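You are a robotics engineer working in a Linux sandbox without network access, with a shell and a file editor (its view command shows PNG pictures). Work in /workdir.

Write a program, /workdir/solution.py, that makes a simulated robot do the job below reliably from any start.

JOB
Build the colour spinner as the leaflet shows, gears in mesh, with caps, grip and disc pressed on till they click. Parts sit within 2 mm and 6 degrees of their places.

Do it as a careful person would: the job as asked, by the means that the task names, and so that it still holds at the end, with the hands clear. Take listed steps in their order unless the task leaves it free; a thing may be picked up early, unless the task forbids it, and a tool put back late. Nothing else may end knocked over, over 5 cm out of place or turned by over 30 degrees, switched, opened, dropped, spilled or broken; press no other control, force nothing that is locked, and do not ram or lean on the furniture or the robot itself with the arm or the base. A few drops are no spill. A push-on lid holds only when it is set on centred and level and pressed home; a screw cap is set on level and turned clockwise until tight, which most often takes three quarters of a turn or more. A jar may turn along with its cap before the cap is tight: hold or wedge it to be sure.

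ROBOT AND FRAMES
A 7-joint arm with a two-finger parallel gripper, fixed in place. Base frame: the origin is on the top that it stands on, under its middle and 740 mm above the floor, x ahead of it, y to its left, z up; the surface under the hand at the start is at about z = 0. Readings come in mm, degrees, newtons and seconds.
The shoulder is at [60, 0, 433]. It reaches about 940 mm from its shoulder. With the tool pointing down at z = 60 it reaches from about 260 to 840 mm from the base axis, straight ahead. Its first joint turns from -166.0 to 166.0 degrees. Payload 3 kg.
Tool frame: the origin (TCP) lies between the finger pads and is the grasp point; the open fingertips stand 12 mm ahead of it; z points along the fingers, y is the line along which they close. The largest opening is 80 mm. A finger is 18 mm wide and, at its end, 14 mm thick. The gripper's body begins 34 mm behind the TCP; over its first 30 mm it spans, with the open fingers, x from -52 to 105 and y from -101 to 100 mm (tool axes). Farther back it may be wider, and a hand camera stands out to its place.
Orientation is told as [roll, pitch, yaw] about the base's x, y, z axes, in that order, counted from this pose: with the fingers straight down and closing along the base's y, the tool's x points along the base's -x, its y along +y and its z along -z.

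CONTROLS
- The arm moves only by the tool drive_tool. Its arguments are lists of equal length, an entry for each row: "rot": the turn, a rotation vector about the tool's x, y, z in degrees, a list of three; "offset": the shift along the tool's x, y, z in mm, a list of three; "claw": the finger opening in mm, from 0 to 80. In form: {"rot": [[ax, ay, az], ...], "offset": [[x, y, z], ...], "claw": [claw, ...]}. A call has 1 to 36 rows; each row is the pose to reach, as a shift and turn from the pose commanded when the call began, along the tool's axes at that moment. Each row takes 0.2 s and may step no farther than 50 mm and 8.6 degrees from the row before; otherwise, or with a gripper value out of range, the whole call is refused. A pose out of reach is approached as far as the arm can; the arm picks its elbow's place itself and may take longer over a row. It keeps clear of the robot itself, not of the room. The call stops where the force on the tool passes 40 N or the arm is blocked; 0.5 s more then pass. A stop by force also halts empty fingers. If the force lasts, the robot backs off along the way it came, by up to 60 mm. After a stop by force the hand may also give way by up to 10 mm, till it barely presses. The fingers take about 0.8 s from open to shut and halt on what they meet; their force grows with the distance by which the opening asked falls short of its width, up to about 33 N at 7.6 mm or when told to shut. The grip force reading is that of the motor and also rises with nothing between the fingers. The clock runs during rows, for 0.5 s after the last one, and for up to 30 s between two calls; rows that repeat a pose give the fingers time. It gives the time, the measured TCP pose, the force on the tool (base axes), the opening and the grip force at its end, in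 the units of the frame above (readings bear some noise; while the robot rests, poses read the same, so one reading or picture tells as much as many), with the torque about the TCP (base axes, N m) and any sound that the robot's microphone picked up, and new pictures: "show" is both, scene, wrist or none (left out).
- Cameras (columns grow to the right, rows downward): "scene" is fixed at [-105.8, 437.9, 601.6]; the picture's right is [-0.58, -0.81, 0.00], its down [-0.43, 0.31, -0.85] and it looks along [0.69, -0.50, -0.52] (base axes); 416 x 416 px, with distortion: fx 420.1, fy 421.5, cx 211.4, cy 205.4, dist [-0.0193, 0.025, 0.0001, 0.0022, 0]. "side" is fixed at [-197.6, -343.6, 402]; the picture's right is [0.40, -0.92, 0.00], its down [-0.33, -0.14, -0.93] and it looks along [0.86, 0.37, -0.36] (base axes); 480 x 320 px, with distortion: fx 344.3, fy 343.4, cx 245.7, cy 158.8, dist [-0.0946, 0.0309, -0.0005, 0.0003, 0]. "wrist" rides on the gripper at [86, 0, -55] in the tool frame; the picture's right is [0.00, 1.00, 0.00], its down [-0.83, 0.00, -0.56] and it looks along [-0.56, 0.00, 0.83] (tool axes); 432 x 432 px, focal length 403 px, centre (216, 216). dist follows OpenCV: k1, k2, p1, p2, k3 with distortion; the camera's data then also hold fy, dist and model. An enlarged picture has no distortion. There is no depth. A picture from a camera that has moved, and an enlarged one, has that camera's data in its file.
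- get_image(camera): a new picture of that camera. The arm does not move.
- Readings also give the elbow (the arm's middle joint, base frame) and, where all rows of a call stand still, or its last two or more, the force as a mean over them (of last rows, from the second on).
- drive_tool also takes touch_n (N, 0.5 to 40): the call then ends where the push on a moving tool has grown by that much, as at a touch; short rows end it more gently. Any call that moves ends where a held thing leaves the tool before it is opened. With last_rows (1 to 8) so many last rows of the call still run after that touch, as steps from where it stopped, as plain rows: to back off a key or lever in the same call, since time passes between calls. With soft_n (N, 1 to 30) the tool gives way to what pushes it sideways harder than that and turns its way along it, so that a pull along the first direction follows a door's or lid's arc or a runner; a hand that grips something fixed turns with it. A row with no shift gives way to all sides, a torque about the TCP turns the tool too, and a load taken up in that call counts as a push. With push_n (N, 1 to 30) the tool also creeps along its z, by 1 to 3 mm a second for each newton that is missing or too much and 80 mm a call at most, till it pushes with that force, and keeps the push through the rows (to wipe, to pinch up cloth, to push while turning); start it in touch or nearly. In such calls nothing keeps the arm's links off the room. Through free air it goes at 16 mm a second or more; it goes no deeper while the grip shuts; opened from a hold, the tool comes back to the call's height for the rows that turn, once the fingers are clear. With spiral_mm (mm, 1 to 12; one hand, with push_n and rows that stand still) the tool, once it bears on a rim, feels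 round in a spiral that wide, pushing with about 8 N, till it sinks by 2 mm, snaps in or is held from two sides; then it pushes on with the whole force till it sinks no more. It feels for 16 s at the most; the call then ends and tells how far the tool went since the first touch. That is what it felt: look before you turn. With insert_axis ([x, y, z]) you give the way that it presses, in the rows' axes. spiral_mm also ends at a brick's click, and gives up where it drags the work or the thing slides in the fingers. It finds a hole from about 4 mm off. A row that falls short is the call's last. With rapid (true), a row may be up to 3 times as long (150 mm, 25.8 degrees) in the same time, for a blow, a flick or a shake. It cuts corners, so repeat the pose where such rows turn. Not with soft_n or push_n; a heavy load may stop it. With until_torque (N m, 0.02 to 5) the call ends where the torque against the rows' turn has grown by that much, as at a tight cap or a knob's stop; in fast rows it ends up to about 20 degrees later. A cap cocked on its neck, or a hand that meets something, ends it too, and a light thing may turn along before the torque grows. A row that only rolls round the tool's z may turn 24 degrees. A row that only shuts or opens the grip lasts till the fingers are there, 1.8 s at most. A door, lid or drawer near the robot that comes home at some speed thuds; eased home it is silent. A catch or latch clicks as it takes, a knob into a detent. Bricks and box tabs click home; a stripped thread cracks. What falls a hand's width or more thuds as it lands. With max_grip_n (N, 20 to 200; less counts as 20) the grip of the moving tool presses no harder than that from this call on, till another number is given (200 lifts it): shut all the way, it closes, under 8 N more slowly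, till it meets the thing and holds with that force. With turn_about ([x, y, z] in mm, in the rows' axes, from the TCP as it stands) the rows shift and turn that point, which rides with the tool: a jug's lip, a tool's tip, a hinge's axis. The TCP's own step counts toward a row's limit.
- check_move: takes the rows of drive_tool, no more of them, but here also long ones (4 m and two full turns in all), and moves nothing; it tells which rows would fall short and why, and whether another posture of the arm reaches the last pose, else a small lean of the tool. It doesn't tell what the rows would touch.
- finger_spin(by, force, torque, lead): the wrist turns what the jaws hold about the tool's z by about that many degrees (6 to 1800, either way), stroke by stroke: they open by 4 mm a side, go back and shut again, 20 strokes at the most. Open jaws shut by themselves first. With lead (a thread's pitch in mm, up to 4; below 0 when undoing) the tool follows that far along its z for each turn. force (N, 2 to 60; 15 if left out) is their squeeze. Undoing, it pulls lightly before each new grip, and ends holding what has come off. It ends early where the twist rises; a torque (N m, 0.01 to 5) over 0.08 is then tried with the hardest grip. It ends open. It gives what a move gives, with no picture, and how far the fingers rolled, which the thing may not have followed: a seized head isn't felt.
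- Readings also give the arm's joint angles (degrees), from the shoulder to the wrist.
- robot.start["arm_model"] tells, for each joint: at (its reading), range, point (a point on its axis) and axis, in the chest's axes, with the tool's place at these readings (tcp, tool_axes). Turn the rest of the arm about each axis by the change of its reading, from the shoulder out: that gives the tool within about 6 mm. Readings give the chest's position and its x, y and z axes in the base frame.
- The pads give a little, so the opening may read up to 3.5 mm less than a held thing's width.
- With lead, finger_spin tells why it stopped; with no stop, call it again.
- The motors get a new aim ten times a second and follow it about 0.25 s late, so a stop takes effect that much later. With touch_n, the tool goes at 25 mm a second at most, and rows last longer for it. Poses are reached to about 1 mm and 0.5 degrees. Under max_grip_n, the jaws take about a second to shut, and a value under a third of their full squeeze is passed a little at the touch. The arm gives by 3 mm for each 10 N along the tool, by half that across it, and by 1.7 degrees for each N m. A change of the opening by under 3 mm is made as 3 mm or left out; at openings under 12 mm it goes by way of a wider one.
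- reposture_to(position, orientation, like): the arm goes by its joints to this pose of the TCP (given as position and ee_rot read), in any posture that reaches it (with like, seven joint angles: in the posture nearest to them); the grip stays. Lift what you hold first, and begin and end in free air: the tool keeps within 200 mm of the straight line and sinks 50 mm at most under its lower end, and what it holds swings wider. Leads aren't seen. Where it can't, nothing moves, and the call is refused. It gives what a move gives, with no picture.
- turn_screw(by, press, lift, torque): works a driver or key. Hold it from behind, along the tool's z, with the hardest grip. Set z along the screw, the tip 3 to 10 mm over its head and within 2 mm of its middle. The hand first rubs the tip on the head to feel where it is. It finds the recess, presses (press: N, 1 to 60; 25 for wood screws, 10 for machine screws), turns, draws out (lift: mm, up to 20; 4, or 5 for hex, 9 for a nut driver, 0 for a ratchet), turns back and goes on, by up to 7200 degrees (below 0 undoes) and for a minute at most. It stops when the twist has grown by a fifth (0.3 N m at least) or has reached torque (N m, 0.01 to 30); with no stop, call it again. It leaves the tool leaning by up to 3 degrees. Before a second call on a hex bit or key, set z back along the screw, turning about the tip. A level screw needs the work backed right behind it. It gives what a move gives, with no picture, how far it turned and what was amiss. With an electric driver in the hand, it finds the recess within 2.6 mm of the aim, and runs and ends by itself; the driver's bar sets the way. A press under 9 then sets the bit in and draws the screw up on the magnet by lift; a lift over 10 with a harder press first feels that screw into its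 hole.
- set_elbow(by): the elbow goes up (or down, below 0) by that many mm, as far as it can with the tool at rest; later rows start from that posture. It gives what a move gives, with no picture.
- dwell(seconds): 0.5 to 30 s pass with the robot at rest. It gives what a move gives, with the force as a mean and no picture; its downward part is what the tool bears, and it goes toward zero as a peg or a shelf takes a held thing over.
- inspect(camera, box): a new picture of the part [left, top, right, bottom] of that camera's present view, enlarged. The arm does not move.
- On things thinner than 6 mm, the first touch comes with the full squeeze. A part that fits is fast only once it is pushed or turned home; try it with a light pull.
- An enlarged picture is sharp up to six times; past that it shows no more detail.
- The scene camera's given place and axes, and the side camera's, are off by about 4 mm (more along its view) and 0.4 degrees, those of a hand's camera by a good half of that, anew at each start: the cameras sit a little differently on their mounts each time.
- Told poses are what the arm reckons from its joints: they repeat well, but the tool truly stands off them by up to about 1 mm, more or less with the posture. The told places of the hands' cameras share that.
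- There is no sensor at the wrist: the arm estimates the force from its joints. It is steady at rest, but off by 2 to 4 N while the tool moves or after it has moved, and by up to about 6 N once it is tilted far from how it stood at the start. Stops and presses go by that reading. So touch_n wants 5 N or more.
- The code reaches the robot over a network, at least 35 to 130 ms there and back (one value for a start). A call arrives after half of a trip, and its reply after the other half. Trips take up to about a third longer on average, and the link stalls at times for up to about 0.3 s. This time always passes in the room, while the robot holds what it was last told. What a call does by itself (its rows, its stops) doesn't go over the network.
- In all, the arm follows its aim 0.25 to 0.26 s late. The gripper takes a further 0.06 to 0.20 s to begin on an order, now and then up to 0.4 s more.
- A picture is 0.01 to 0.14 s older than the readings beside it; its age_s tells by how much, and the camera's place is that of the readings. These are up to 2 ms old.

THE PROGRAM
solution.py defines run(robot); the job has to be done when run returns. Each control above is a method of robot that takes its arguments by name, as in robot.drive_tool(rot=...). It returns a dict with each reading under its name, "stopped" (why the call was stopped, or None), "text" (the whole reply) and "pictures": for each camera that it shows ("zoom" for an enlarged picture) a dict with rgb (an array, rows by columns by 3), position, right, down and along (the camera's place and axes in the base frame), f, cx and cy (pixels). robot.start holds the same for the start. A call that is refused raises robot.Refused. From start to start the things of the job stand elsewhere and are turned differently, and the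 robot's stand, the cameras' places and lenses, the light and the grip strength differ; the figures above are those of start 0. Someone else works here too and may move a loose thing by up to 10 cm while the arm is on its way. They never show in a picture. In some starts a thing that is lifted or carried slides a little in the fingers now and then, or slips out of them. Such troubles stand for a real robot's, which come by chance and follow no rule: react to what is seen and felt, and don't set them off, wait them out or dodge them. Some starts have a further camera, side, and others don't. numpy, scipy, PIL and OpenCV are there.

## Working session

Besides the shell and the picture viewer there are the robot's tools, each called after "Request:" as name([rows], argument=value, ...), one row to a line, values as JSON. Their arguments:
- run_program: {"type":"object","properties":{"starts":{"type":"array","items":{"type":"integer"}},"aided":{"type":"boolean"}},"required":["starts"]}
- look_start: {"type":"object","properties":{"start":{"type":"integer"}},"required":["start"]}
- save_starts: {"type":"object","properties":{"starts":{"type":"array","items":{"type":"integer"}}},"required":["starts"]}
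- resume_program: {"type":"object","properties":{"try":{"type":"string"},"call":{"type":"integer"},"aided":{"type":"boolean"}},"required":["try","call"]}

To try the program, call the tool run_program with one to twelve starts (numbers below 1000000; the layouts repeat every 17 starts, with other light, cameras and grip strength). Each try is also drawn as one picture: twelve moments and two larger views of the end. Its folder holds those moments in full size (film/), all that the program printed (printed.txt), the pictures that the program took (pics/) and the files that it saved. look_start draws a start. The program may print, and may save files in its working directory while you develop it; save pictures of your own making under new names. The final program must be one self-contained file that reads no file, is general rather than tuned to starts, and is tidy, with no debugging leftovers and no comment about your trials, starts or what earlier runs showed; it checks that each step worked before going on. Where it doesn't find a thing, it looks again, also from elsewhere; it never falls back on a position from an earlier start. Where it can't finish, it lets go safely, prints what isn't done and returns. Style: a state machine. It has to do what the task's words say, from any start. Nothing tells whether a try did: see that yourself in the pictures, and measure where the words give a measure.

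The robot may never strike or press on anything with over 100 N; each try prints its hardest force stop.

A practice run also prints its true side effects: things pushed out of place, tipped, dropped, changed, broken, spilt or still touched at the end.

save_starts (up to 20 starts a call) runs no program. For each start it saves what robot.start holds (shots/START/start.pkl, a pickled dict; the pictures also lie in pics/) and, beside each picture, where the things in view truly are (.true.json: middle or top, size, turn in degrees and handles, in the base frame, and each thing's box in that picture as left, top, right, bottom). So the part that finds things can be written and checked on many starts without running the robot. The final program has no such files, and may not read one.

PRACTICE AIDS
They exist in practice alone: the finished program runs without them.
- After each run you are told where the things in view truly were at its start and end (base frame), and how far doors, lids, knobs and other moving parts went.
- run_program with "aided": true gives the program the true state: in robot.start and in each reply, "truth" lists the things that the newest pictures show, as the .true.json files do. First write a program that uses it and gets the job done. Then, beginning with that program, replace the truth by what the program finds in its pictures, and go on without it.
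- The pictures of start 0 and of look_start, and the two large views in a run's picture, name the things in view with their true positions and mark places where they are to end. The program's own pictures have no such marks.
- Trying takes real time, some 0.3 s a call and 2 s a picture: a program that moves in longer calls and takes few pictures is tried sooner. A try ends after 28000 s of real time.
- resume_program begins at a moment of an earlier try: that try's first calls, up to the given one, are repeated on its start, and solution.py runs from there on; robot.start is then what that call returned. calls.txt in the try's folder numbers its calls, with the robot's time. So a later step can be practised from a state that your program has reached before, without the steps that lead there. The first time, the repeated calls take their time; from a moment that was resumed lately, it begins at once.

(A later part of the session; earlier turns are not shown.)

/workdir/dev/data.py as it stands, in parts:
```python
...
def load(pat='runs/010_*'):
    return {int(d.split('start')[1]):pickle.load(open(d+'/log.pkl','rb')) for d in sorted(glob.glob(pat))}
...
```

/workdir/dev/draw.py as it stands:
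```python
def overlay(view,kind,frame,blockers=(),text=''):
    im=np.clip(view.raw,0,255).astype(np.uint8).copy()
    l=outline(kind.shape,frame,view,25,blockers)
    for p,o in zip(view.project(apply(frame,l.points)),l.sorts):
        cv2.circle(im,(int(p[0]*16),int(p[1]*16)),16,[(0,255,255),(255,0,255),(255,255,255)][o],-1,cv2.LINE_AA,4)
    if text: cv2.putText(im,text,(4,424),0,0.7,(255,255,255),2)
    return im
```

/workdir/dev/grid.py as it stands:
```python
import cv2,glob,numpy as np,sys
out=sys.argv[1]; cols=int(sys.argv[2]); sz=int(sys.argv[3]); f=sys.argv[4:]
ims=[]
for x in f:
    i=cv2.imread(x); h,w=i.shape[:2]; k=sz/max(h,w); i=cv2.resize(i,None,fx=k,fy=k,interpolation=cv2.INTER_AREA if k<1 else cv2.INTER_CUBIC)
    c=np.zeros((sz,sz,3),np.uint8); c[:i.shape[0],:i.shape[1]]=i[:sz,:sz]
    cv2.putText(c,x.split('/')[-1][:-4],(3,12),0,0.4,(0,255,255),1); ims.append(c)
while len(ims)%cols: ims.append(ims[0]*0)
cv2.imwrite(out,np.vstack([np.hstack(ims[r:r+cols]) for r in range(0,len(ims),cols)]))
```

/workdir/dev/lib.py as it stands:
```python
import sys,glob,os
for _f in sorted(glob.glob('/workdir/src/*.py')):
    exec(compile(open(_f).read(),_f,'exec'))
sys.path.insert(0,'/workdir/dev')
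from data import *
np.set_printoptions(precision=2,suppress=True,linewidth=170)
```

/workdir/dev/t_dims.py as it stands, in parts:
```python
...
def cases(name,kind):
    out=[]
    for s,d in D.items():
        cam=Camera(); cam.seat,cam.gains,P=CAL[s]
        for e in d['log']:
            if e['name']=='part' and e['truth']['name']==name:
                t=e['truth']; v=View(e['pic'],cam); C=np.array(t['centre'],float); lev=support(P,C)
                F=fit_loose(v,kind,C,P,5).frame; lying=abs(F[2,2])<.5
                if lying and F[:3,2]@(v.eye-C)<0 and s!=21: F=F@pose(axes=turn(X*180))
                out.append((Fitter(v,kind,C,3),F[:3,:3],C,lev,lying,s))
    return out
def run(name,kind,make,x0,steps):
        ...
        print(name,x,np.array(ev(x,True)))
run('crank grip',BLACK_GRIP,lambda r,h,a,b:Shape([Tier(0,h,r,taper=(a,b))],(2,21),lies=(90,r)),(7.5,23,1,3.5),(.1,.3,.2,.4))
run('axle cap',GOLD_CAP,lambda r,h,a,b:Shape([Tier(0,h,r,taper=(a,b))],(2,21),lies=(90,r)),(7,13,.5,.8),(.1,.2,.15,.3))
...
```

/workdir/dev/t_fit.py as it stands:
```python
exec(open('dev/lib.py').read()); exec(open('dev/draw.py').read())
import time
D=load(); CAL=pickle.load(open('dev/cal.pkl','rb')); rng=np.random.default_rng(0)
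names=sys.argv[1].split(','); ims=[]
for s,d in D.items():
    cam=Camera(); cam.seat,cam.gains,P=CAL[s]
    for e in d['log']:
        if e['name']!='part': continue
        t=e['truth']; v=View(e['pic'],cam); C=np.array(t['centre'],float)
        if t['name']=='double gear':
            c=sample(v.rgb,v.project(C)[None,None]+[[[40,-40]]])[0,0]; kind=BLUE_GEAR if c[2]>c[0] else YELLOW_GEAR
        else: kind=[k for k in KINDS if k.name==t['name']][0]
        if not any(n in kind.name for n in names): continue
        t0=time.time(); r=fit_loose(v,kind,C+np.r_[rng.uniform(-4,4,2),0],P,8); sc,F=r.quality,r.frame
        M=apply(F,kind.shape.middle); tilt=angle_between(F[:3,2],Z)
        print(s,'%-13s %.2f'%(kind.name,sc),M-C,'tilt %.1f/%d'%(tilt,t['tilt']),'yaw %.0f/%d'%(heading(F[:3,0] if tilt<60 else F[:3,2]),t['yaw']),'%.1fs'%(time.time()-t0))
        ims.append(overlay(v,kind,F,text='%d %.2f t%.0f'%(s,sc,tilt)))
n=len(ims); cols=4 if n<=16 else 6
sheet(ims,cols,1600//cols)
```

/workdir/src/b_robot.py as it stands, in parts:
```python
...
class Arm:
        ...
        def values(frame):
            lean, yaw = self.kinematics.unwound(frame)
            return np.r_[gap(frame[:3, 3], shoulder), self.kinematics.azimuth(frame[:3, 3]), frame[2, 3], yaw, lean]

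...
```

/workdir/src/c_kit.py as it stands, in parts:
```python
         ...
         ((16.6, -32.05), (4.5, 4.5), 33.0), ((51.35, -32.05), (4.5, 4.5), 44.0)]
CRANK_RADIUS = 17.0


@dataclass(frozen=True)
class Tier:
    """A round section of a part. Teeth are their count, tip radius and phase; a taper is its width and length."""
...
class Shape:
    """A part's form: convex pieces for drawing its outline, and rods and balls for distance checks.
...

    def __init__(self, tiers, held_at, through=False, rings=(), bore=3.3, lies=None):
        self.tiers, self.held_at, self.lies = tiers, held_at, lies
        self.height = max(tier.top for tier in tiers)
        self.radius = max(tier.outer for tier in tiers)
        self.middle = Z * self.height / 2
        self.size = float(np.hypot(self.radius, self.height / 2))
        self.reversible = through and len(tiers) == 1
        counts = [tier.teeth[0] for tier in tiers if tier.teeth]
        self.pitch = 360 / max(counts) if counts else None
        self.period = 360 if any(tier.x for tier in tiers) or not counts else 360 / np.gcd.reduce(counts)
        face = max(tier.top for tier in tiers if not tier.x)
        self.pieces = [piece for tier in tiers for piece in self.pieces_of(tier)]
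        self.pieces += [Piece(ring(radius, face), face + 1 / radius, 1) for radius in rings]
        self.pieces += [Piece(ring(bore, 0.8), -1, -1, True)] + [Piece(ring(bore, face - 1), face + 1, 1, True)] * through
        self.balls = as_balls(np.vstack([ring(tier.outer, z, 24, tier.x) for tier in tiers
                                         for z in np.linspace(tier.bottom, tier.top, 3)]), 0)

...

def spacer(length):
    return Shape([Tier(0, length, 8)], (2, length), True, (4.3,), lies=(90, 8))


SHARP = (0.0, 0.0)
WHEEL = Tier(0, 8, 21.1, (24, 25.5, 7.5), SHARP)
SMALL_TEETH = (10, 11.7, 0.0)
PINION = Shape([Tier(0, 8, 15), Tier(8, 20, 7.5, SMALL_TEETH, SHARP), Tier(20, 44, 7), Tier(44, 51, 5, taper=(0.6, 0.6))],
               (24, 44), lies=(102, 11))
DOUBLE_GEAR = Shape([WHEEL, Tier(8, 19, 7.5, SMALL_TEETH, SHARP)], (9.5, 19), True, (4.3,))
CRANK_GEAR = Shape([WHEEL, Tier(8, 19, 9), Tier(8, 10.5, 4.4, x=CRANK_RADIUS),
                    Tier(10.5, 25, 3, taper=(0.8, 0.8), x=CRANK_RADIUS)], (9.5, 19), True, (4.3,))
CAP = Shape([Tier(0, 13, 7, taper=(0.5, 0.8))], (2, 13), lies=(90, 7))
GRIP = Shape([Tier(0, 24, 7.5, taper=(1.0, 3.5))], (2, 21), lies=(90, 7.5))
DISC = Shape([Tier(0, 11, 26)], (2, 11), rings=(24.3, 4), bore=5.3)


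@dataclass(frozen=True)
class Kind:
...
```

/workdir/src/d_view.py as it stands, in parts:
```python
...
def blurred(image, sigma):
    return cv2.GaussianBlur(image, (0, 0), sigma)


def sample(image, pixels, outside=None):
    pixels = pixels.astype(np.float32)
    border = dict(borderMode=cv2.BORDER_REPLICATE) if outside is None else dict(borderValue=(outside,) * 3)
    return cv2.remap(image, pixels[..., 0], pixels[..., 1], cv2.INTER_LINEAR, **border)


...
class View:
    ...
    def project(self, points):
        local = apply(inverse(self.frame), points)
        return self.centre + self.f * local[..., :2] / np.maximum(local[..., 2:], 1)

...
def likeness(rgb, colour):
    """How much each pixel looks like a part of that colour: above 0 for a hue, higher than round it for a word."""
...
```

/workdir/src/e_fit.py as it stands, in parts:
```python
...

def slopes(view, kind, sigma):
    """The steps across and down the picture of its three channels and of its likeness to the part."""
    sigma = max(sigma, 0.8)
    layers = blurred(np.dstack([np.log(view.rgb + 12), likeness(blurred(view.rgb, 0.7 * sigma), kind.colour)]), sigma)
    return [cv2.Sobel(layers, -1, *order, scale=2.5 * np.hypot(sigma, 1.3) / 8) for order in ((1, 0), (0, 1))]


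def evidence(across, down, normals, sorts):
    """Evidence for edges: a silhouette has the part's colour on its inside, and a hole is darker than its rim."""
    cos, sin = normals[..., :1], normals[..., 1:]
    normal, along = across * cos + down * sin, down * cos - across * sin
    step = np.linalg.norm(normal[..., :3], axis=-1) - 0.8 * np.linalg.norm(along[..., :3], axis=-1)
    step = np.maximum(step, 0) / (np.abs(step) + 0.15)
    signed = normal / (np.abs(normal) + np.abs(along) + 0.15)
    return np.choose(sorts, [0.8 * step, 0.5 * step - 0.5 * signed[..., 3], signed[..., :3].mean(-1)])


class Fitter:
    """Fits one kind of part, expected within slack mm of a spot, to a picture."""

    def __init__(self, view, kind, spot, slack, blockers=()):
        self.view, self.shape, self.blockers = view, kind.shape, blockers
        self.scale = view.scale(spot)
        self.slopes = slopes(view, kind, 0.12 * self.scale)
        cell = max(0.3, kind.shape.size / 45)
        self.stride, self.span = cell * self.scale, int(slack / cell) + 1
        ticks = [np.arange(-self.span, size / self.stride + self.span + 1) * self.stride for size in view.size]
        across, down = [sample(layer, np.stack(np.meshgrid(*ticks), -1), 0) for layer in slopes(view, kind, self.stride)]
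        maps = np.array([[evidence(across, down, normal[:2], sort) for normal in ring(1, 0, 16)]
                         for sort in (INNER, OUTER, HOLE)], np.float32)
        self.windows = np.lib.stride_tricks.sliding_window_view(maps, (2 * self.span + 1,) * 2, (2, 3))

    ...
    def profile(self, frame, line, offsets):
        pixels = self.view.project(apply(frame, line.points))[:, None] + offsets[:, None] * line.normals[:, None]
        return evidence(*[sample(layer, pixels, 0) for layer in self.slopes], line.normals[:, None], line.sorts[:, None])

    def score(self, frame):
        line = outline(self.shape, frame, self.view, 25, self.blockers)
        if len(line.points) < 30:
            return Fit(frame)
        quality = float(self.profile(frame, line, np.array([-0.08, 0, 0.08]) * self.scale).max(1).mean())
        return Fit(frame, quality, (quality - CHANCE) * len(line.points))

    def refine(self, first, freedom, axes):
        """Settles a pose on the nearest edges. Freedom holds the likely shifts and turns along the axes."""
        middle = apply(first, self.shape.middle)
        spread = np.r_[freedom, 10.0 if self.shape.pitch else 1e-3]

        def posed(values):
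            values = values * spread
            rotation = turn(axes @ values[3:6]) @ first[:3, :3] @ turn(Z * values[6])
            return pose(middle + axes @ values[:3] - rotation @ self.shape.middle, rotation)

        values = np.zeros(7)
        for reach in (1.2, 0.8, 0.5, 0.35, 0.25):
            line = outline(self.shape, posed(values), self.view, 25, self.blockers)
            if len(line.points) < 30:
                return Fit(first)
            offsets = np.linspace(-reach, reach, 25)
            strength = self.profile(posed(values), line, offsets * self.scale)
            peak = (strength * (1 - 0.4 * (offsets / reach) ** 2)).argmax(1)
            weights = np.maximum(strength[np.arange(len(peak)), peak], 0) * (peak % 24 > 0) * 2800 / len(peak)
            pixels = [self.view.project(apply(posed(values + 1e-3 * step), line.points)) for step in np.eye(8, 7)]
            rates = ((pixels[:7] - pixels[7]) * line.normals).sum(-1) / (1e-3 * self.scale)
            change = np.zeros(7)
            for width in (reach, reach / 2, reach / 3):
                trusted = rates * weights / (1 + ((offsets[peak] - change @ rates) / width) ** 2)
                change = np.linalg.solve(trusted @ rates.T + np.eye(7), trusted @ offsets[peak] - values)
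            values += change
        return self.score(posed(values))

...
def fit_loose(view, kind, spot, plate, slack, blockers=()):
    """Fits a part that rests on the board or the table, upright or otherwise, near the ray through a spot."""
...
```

```bash
cd /workdir && python3 - <<'E'
s=open('src/e_fit.py').read()
a=s.index("def slopes("); b=s.index("class Fitter")
s=s[:a]+'''def slopes(view, kind, sigma):
    """The steps across and down the picture: of its three channels, as shares, and of its likeness to the part."""
    sigma, rgb = max(sigma, 0.8), view.rgb
    layers = np.dstack([blurred(rgb, sigma), 2 * blurred(likeness(blurred(rgb, sigma), kind.colour), 2 * sigma)])
    levels = np.dstack([blurred(rgb, 6 * sigma) + 12, np.ones_like(rgb[..., 0])])
    return [cv2.Sobel(layers, -1, *order, scale=2.5 * np.hypot(sigma, 1.3) / 8) / levels for order in ((1, 0), (0, 1))]


def evidence(across, down, normals, sorts):
    """Evidence for edges, and the steps across them.

    A silhouette has the part's colour on its inside, and a hole is darker than its rim.
    """
    cos, sin = normals[..., :1], normals[..., 1:]
    normal, along = across * cos + down * sin, down * cos - across * sin
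    step = np.linalg.norm(normal[..., :3], axis=-1)
    edge = np.maximum(step - 0.8 * np.linalg.norm(along[..., :3], axis=-1), 0)
    edge /= edge + 0.12
    signed = normal / (np.abs(normal) + np.abs(along) + 0.12)
    return np.choose(sorts, [0.8 * edge, edge * (0.55 - 0.55 * signed[..., 3]), signed[..., :3].mean(-1)]), step


'''+s[b:]
s=s.replace("evidence(across, down, normal[:2], sort) for","evidence(across, down, normal[:2], sort)[0] for")
s=s.replace("np.array([-0.08, 0, 0.08]) * self.scale).max(1)","np.array([-0.08, 0, 0.08]) * self.scale)[0].max(1)")
s=s.replace('''            strength = self.profile(posed(values), line, offsets * self.scale)
''','''            strength, step = self.profile(posed(values), line, offsets * self.scale)
            strength *= (step >= np.roll(step, 1, 1)) & (step > np.roll(step, -1, 1)) & (np.abs(offsets) < reach)
''').replace("peak], 0) * (peak % 24 > 0) * 2800","peak], 0) * 2800")
open('src/e_fit.py','w').write(s)
E
python3 dev/t_dims.py
```

```text
crank grip [ 7.2 22.7  1.   3.1] [0.67 0.78 0.78 0.8  0.82 0.83 0.72 0.69]
crank grip [ 7.25 22.55  1.    2.5 ] [0.67 0.78 0.77 0.8  0.83 0.82 0.74 0.71]
axle cap [ 6.9  12.4   0.35  1.1 ] [0.78 0.76 0.85 0.8  0.85 0.8  0.81 0.82 0.87 0.81 0.83 0.82]
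axle cap [ 6.85 12.6   0.2   1.4 ] [0.78 0.76 0.85 0.81 0.85 0.8  0.82 0.82 0.85 0.82 0.83 0.82]
medium spacer [ 7.94 19.85  0.25  4.    3.2 ] [0.75 0.73 0.76 0.75 0.76 0.76 0.74 0.81]
medium spacer [ 7.94 19.93  0.15  3.95  3.2 ] [0.75 0.73 0.76 0.75 0.76 0.76 0.74 0.82]
```

```bash
cd /workdir && python3 - <<'E'
s=open('dev/t_dims.py').read()
s=s[:s.index("run('crank grip'")].replace("if lying and F","if lying and len(kind.shape.tiers)==1 and F").replace("out.append(","if abs(F[2,2])>.99: out.append(").replace("F=fit_loose(v,kind,C,P,5).frame;","k=kind\n                if name=='double gear' and sample(v.rgb,v.project(C)[None,None]+[[[40,-40]]])[0,0]@[1,0,-1]>0: k=YELLOW_GEAR\n                F=fit_loose(v,k,C,P,5).frame;").replace("Fitter(v,kind,","Fitter(v,k,")
s+='''
run('double gear',BLUE_GEAR,lambda a,b,c,d,e,f,g,h:Shape([Tier(0,e,a,(24,b,7.5),SHARP),Tier(e,f,c,(10,d,0),SHARP)],(2,21),True,(g,),h),(21.1,25.5,7.5,11.7,8,19,4.1,3.2),(.1,.1,.1,.1,.2,.2,.1,.1))
run('crank gear',RED_GEAR,lambda a,b,c,d,e,f,g,h:Shape([WHEEL,Tier(8,a,b),Tier(8,c,d,x=e),Tier(c,f,g,taper=(h,h),x=e)],(2,21),True,(4.1,),3.2),(19,9,10.5,4.4,17,25,3,.8),(.2,.1,.3,.15,.1,.2,.1,.2))
run('tall pinion',WHITE_PINION,lambda a,b,c,d,e,f,g,h:Shape([Tier(0,b,a),Tier(b,c,7.5,SMALL_TEETH,SHARP),Tier(c,d,e),Tier(d,f,g,taper=(h,h))],(2,21),lies=(102,11)),(15,8,20,44,7,51,5,.6),(.1,.25,.3,.3,.1,.2,.1,.2))
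run('colour disc',COLOUR_DISC,lambda a,b,c,d,e:Shape([Tier(0,b,a,taper=(e,e))],(2,21),rings=(c,d)),(26,11,24.3,4,.25),(.1,.2,.1,.1,.1))
'''
open('dev/t_dims2.py','w').write(s)
E
python3 dev/t_dims2.py
```

```text
double gear [21.1 25.8  7.4 11.7  8.2 19.   4.1  3. ] [0.61 0.63 0.6  0.62 0.63 0.66 0.63 0.64 0.61 0.65 0.62 0.65]
double gear [21.  25.7  7.3 11.7  8.3 19.   4.1  3. ] [0.61 0.63 0.6  0.63 0.62 0.66 0.64 0.65 0.62 0.65 0.61 0.67]
crank gear [19.4   9.    9.6   4.25 17.3  25.    2.8   1.  ] [0.63 0.61 0.65 0.61 0.63 0.63]
crank gear [19.5   9.    9.6   4.25 17.4  25.2   2.95  0.9 ] [0.63 0.61 0.64 0.63 0.63 0.63]
tall pinion [15.1   7.75 19.1  43.1   7.2  51.    4.8   0.6 ] [0.62 0.61 0.71 0.62 0.64 0.62]
tall pinion [15.15  7.62 19.1  43.25  7.25 51.    4.8   0.6 ] [0.62 0.61 0.71 0.62 0.64 0.62]
colour disc [26.1  11.   24.    4.2   0.25] [0.8  0.79 0.81 0.8  0.81 0.81 0.81 0.81]
colour disc [26.1  10.7  23.9   4.05  0.25] [0.81 0.8  0.81 0.81 0.81 0.81 0.82 0.82]
```

```bash
cd /workdir && python3 - <<'E'
s=open('src/c_kit.py').read()
a=s.index("def spacer("); b=s.index("@dataclass(frozen=True)\nclass Kind")
s=s[:a]+'''def spacer(length):
    return Shape([Tier(0, length, 7.95)], (2, length), True, (4.0,), lies=(90, 8))


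SHARP = (0.0, 0.0)
WHEEL = Tier(0, 8.1, 21.05, (24, 25.7, 7.5), SHARP)
SMALL_TEETH = (10, 11.7, 0.0)
PINION = Shape([Tier(0, 7.8, 15.1), Tier(7.8, 19.2, 7.4, SMALL_TEETH, SHARP), Tier(19.2, 43.3, 7.2),
                Tier(43.3, 51, 4.8, taper=(0.6, 0.6))], (24, 43), lies=(102, 11))
DOUBLE_GEAR = Shape([WHEEL, Tier(8.1, 19.1, 7.4, SMALL_TEETH, SHARP)], (10, 19), True, (4.1,))
CRANK_GEAR = Shape([WHEEL, Tier(8.1, 19.3, 9), Tier(8.1, 9.6, 4.25, x=CRANK_RADIUS),
                    Tier(9.6, 25.1, 2.95, taper=(0.9, 0.9), x=CRANK_RADIUS)], (10, 19), True, (4.1,))
CAP = Shape([Tier(0, 12.6, 6.9, taper=(0.3, 1.1))], (2, 12), lies=(90, 7))
GRIP = Shape([Tier(0, 22.7, 7.25, taper=(1.0, 2.8))], (2, 20), lies=(90, 7.5))
DISC = Shape([Tier(0, 10.9, 26.1)], (2, 11), rings=(23.9, 4.1), bore=5.3)


'''+s[b:]
s=s.replace("CRANK_RADIUS = 17.0","CRANK_RADIUS = 17.3").replace("bore=3.3","bore=3.2")
open('src/c_kit.py','w').write(s)
E
python3 dev/t_fit.py cap,grip | awk '$4<0.66 || /grip/ || /-1[01]\./' | cut -c1-70 
python3 - <<'E'
import json,glob,numpy as np
for s in range(17):
    th={}
    for f in sorted(glob.glob(f'/workdir/shots/{s}/pics/*.true.json')):
        for t in json.load(open(f))['things']: th[(t['name'],tuple(t['centre']))]=t
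    P=[t for t in th.values() if t['name']=='gear plate'][0]; a=np.radians(P['yaw']); R=np.array([[np.cos(a),np.sin(a)],[-np.sin(a),np.cos(a)]])
    o=[]
    for t in th.values():
        if any(k in t['name'] for k in('pinion','spacer','gear','cap','grip','disc')): continue
        o.append(f"{t['name'].split()[-1]} {np.round(R@(np.array(t['centre'][:2])-P['centre'][:2])).astype(int)} {(t['yaw']-P['yaw']+180)%360-180:.0f} {t['size'] if 'leaf' not in t['name'] else ''}")
    print(s,P['centre'][:2],P['yaw'],o)
E
```

```text
18 crank grip    0.67 [-0.35  0.36  0.39] tilt 90.1/90 yaw -165/15 0.2
19 crank grip    0.77 [ 0.71 -0.63  0.55] tilt 90.1/90 yaw -122/-32 0.
21 crank grip    0.77 [-1.12 -0.4   0.27] tilt 90.0/90 yaw -17/163 0.2
22 crank grip    0.79 [0.35 0.8  0.02] tilt 90.1/90 yaw -86/95 0.2s
28 crank grip    0.83 [ 0.77 -0.04  0.86] tilt 90.1/90 yaw -159/-69 0.
31 crank grip    0.83 [ 0.04 -0.05  0.22] tilt 90.1/90 yaw 79/-152 0.3
32 crank grip    0.75 [-0.12  0.27  0.13] tilt 0.3/0 yaw -6/-94 0.2s
33 crank grip    0.69 [0.18 0.34 0.06] tilt 90.1/90 yaw -145/35 0.2s
0 [495.0, -60.0] -180.0 []
1 [308.0, -393.0] 135.0 ['leaflet [115 281] -6 ', 'mug [361 505] 50 [116.0, 78.0, 95.0]']
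2 [392.0, 308.0] -135.0 []
3 [343.0, -357.0] 135.0 ['leaflet [-85 264] 0 ']
4 [390.0, 308.0] -135.0 ['leaflet [ -6 289] -3 ']
5 [495.0, -60.0] -180.0 ['leaflet [-36 277] 8 ']
6 [495.0, -60.0] -180.0 ['leaflet [-103  284] 2 ']
7 [428.0, 272.0] -135.0 ['leaflet [-84 289] -10 ']
8 [495.0, -60.0] -180.0 ['leaflet [-11 291] -11 ', 'mug [360 505] 50 [116.0, 78.0, 95.0]']
9 [392.0, 308.0] -135.0 ['leaflet [-92 257] 4 ']
10 [495.0, -110.0] -180.0 []
11 [343.0, -357.0] 135.0 ['leaflet [-112  258] 12 ']
12 [495.0, -60.0] -180.0 []
13 [495.0, -60.0] -180.0 []Traceback (most recent call last):
  File "<stdin>", line 10, in <module>
KeyError: 'yaw'
```

```bash
cd /workdir && python3 dev/grid.py pics/h.png 4 400 $(for s in 0 1 2 3 4 5 6 7 8 9 10 11; do ls shots/$s/pics/*scene.png; done)
```

```text
(no output)
```

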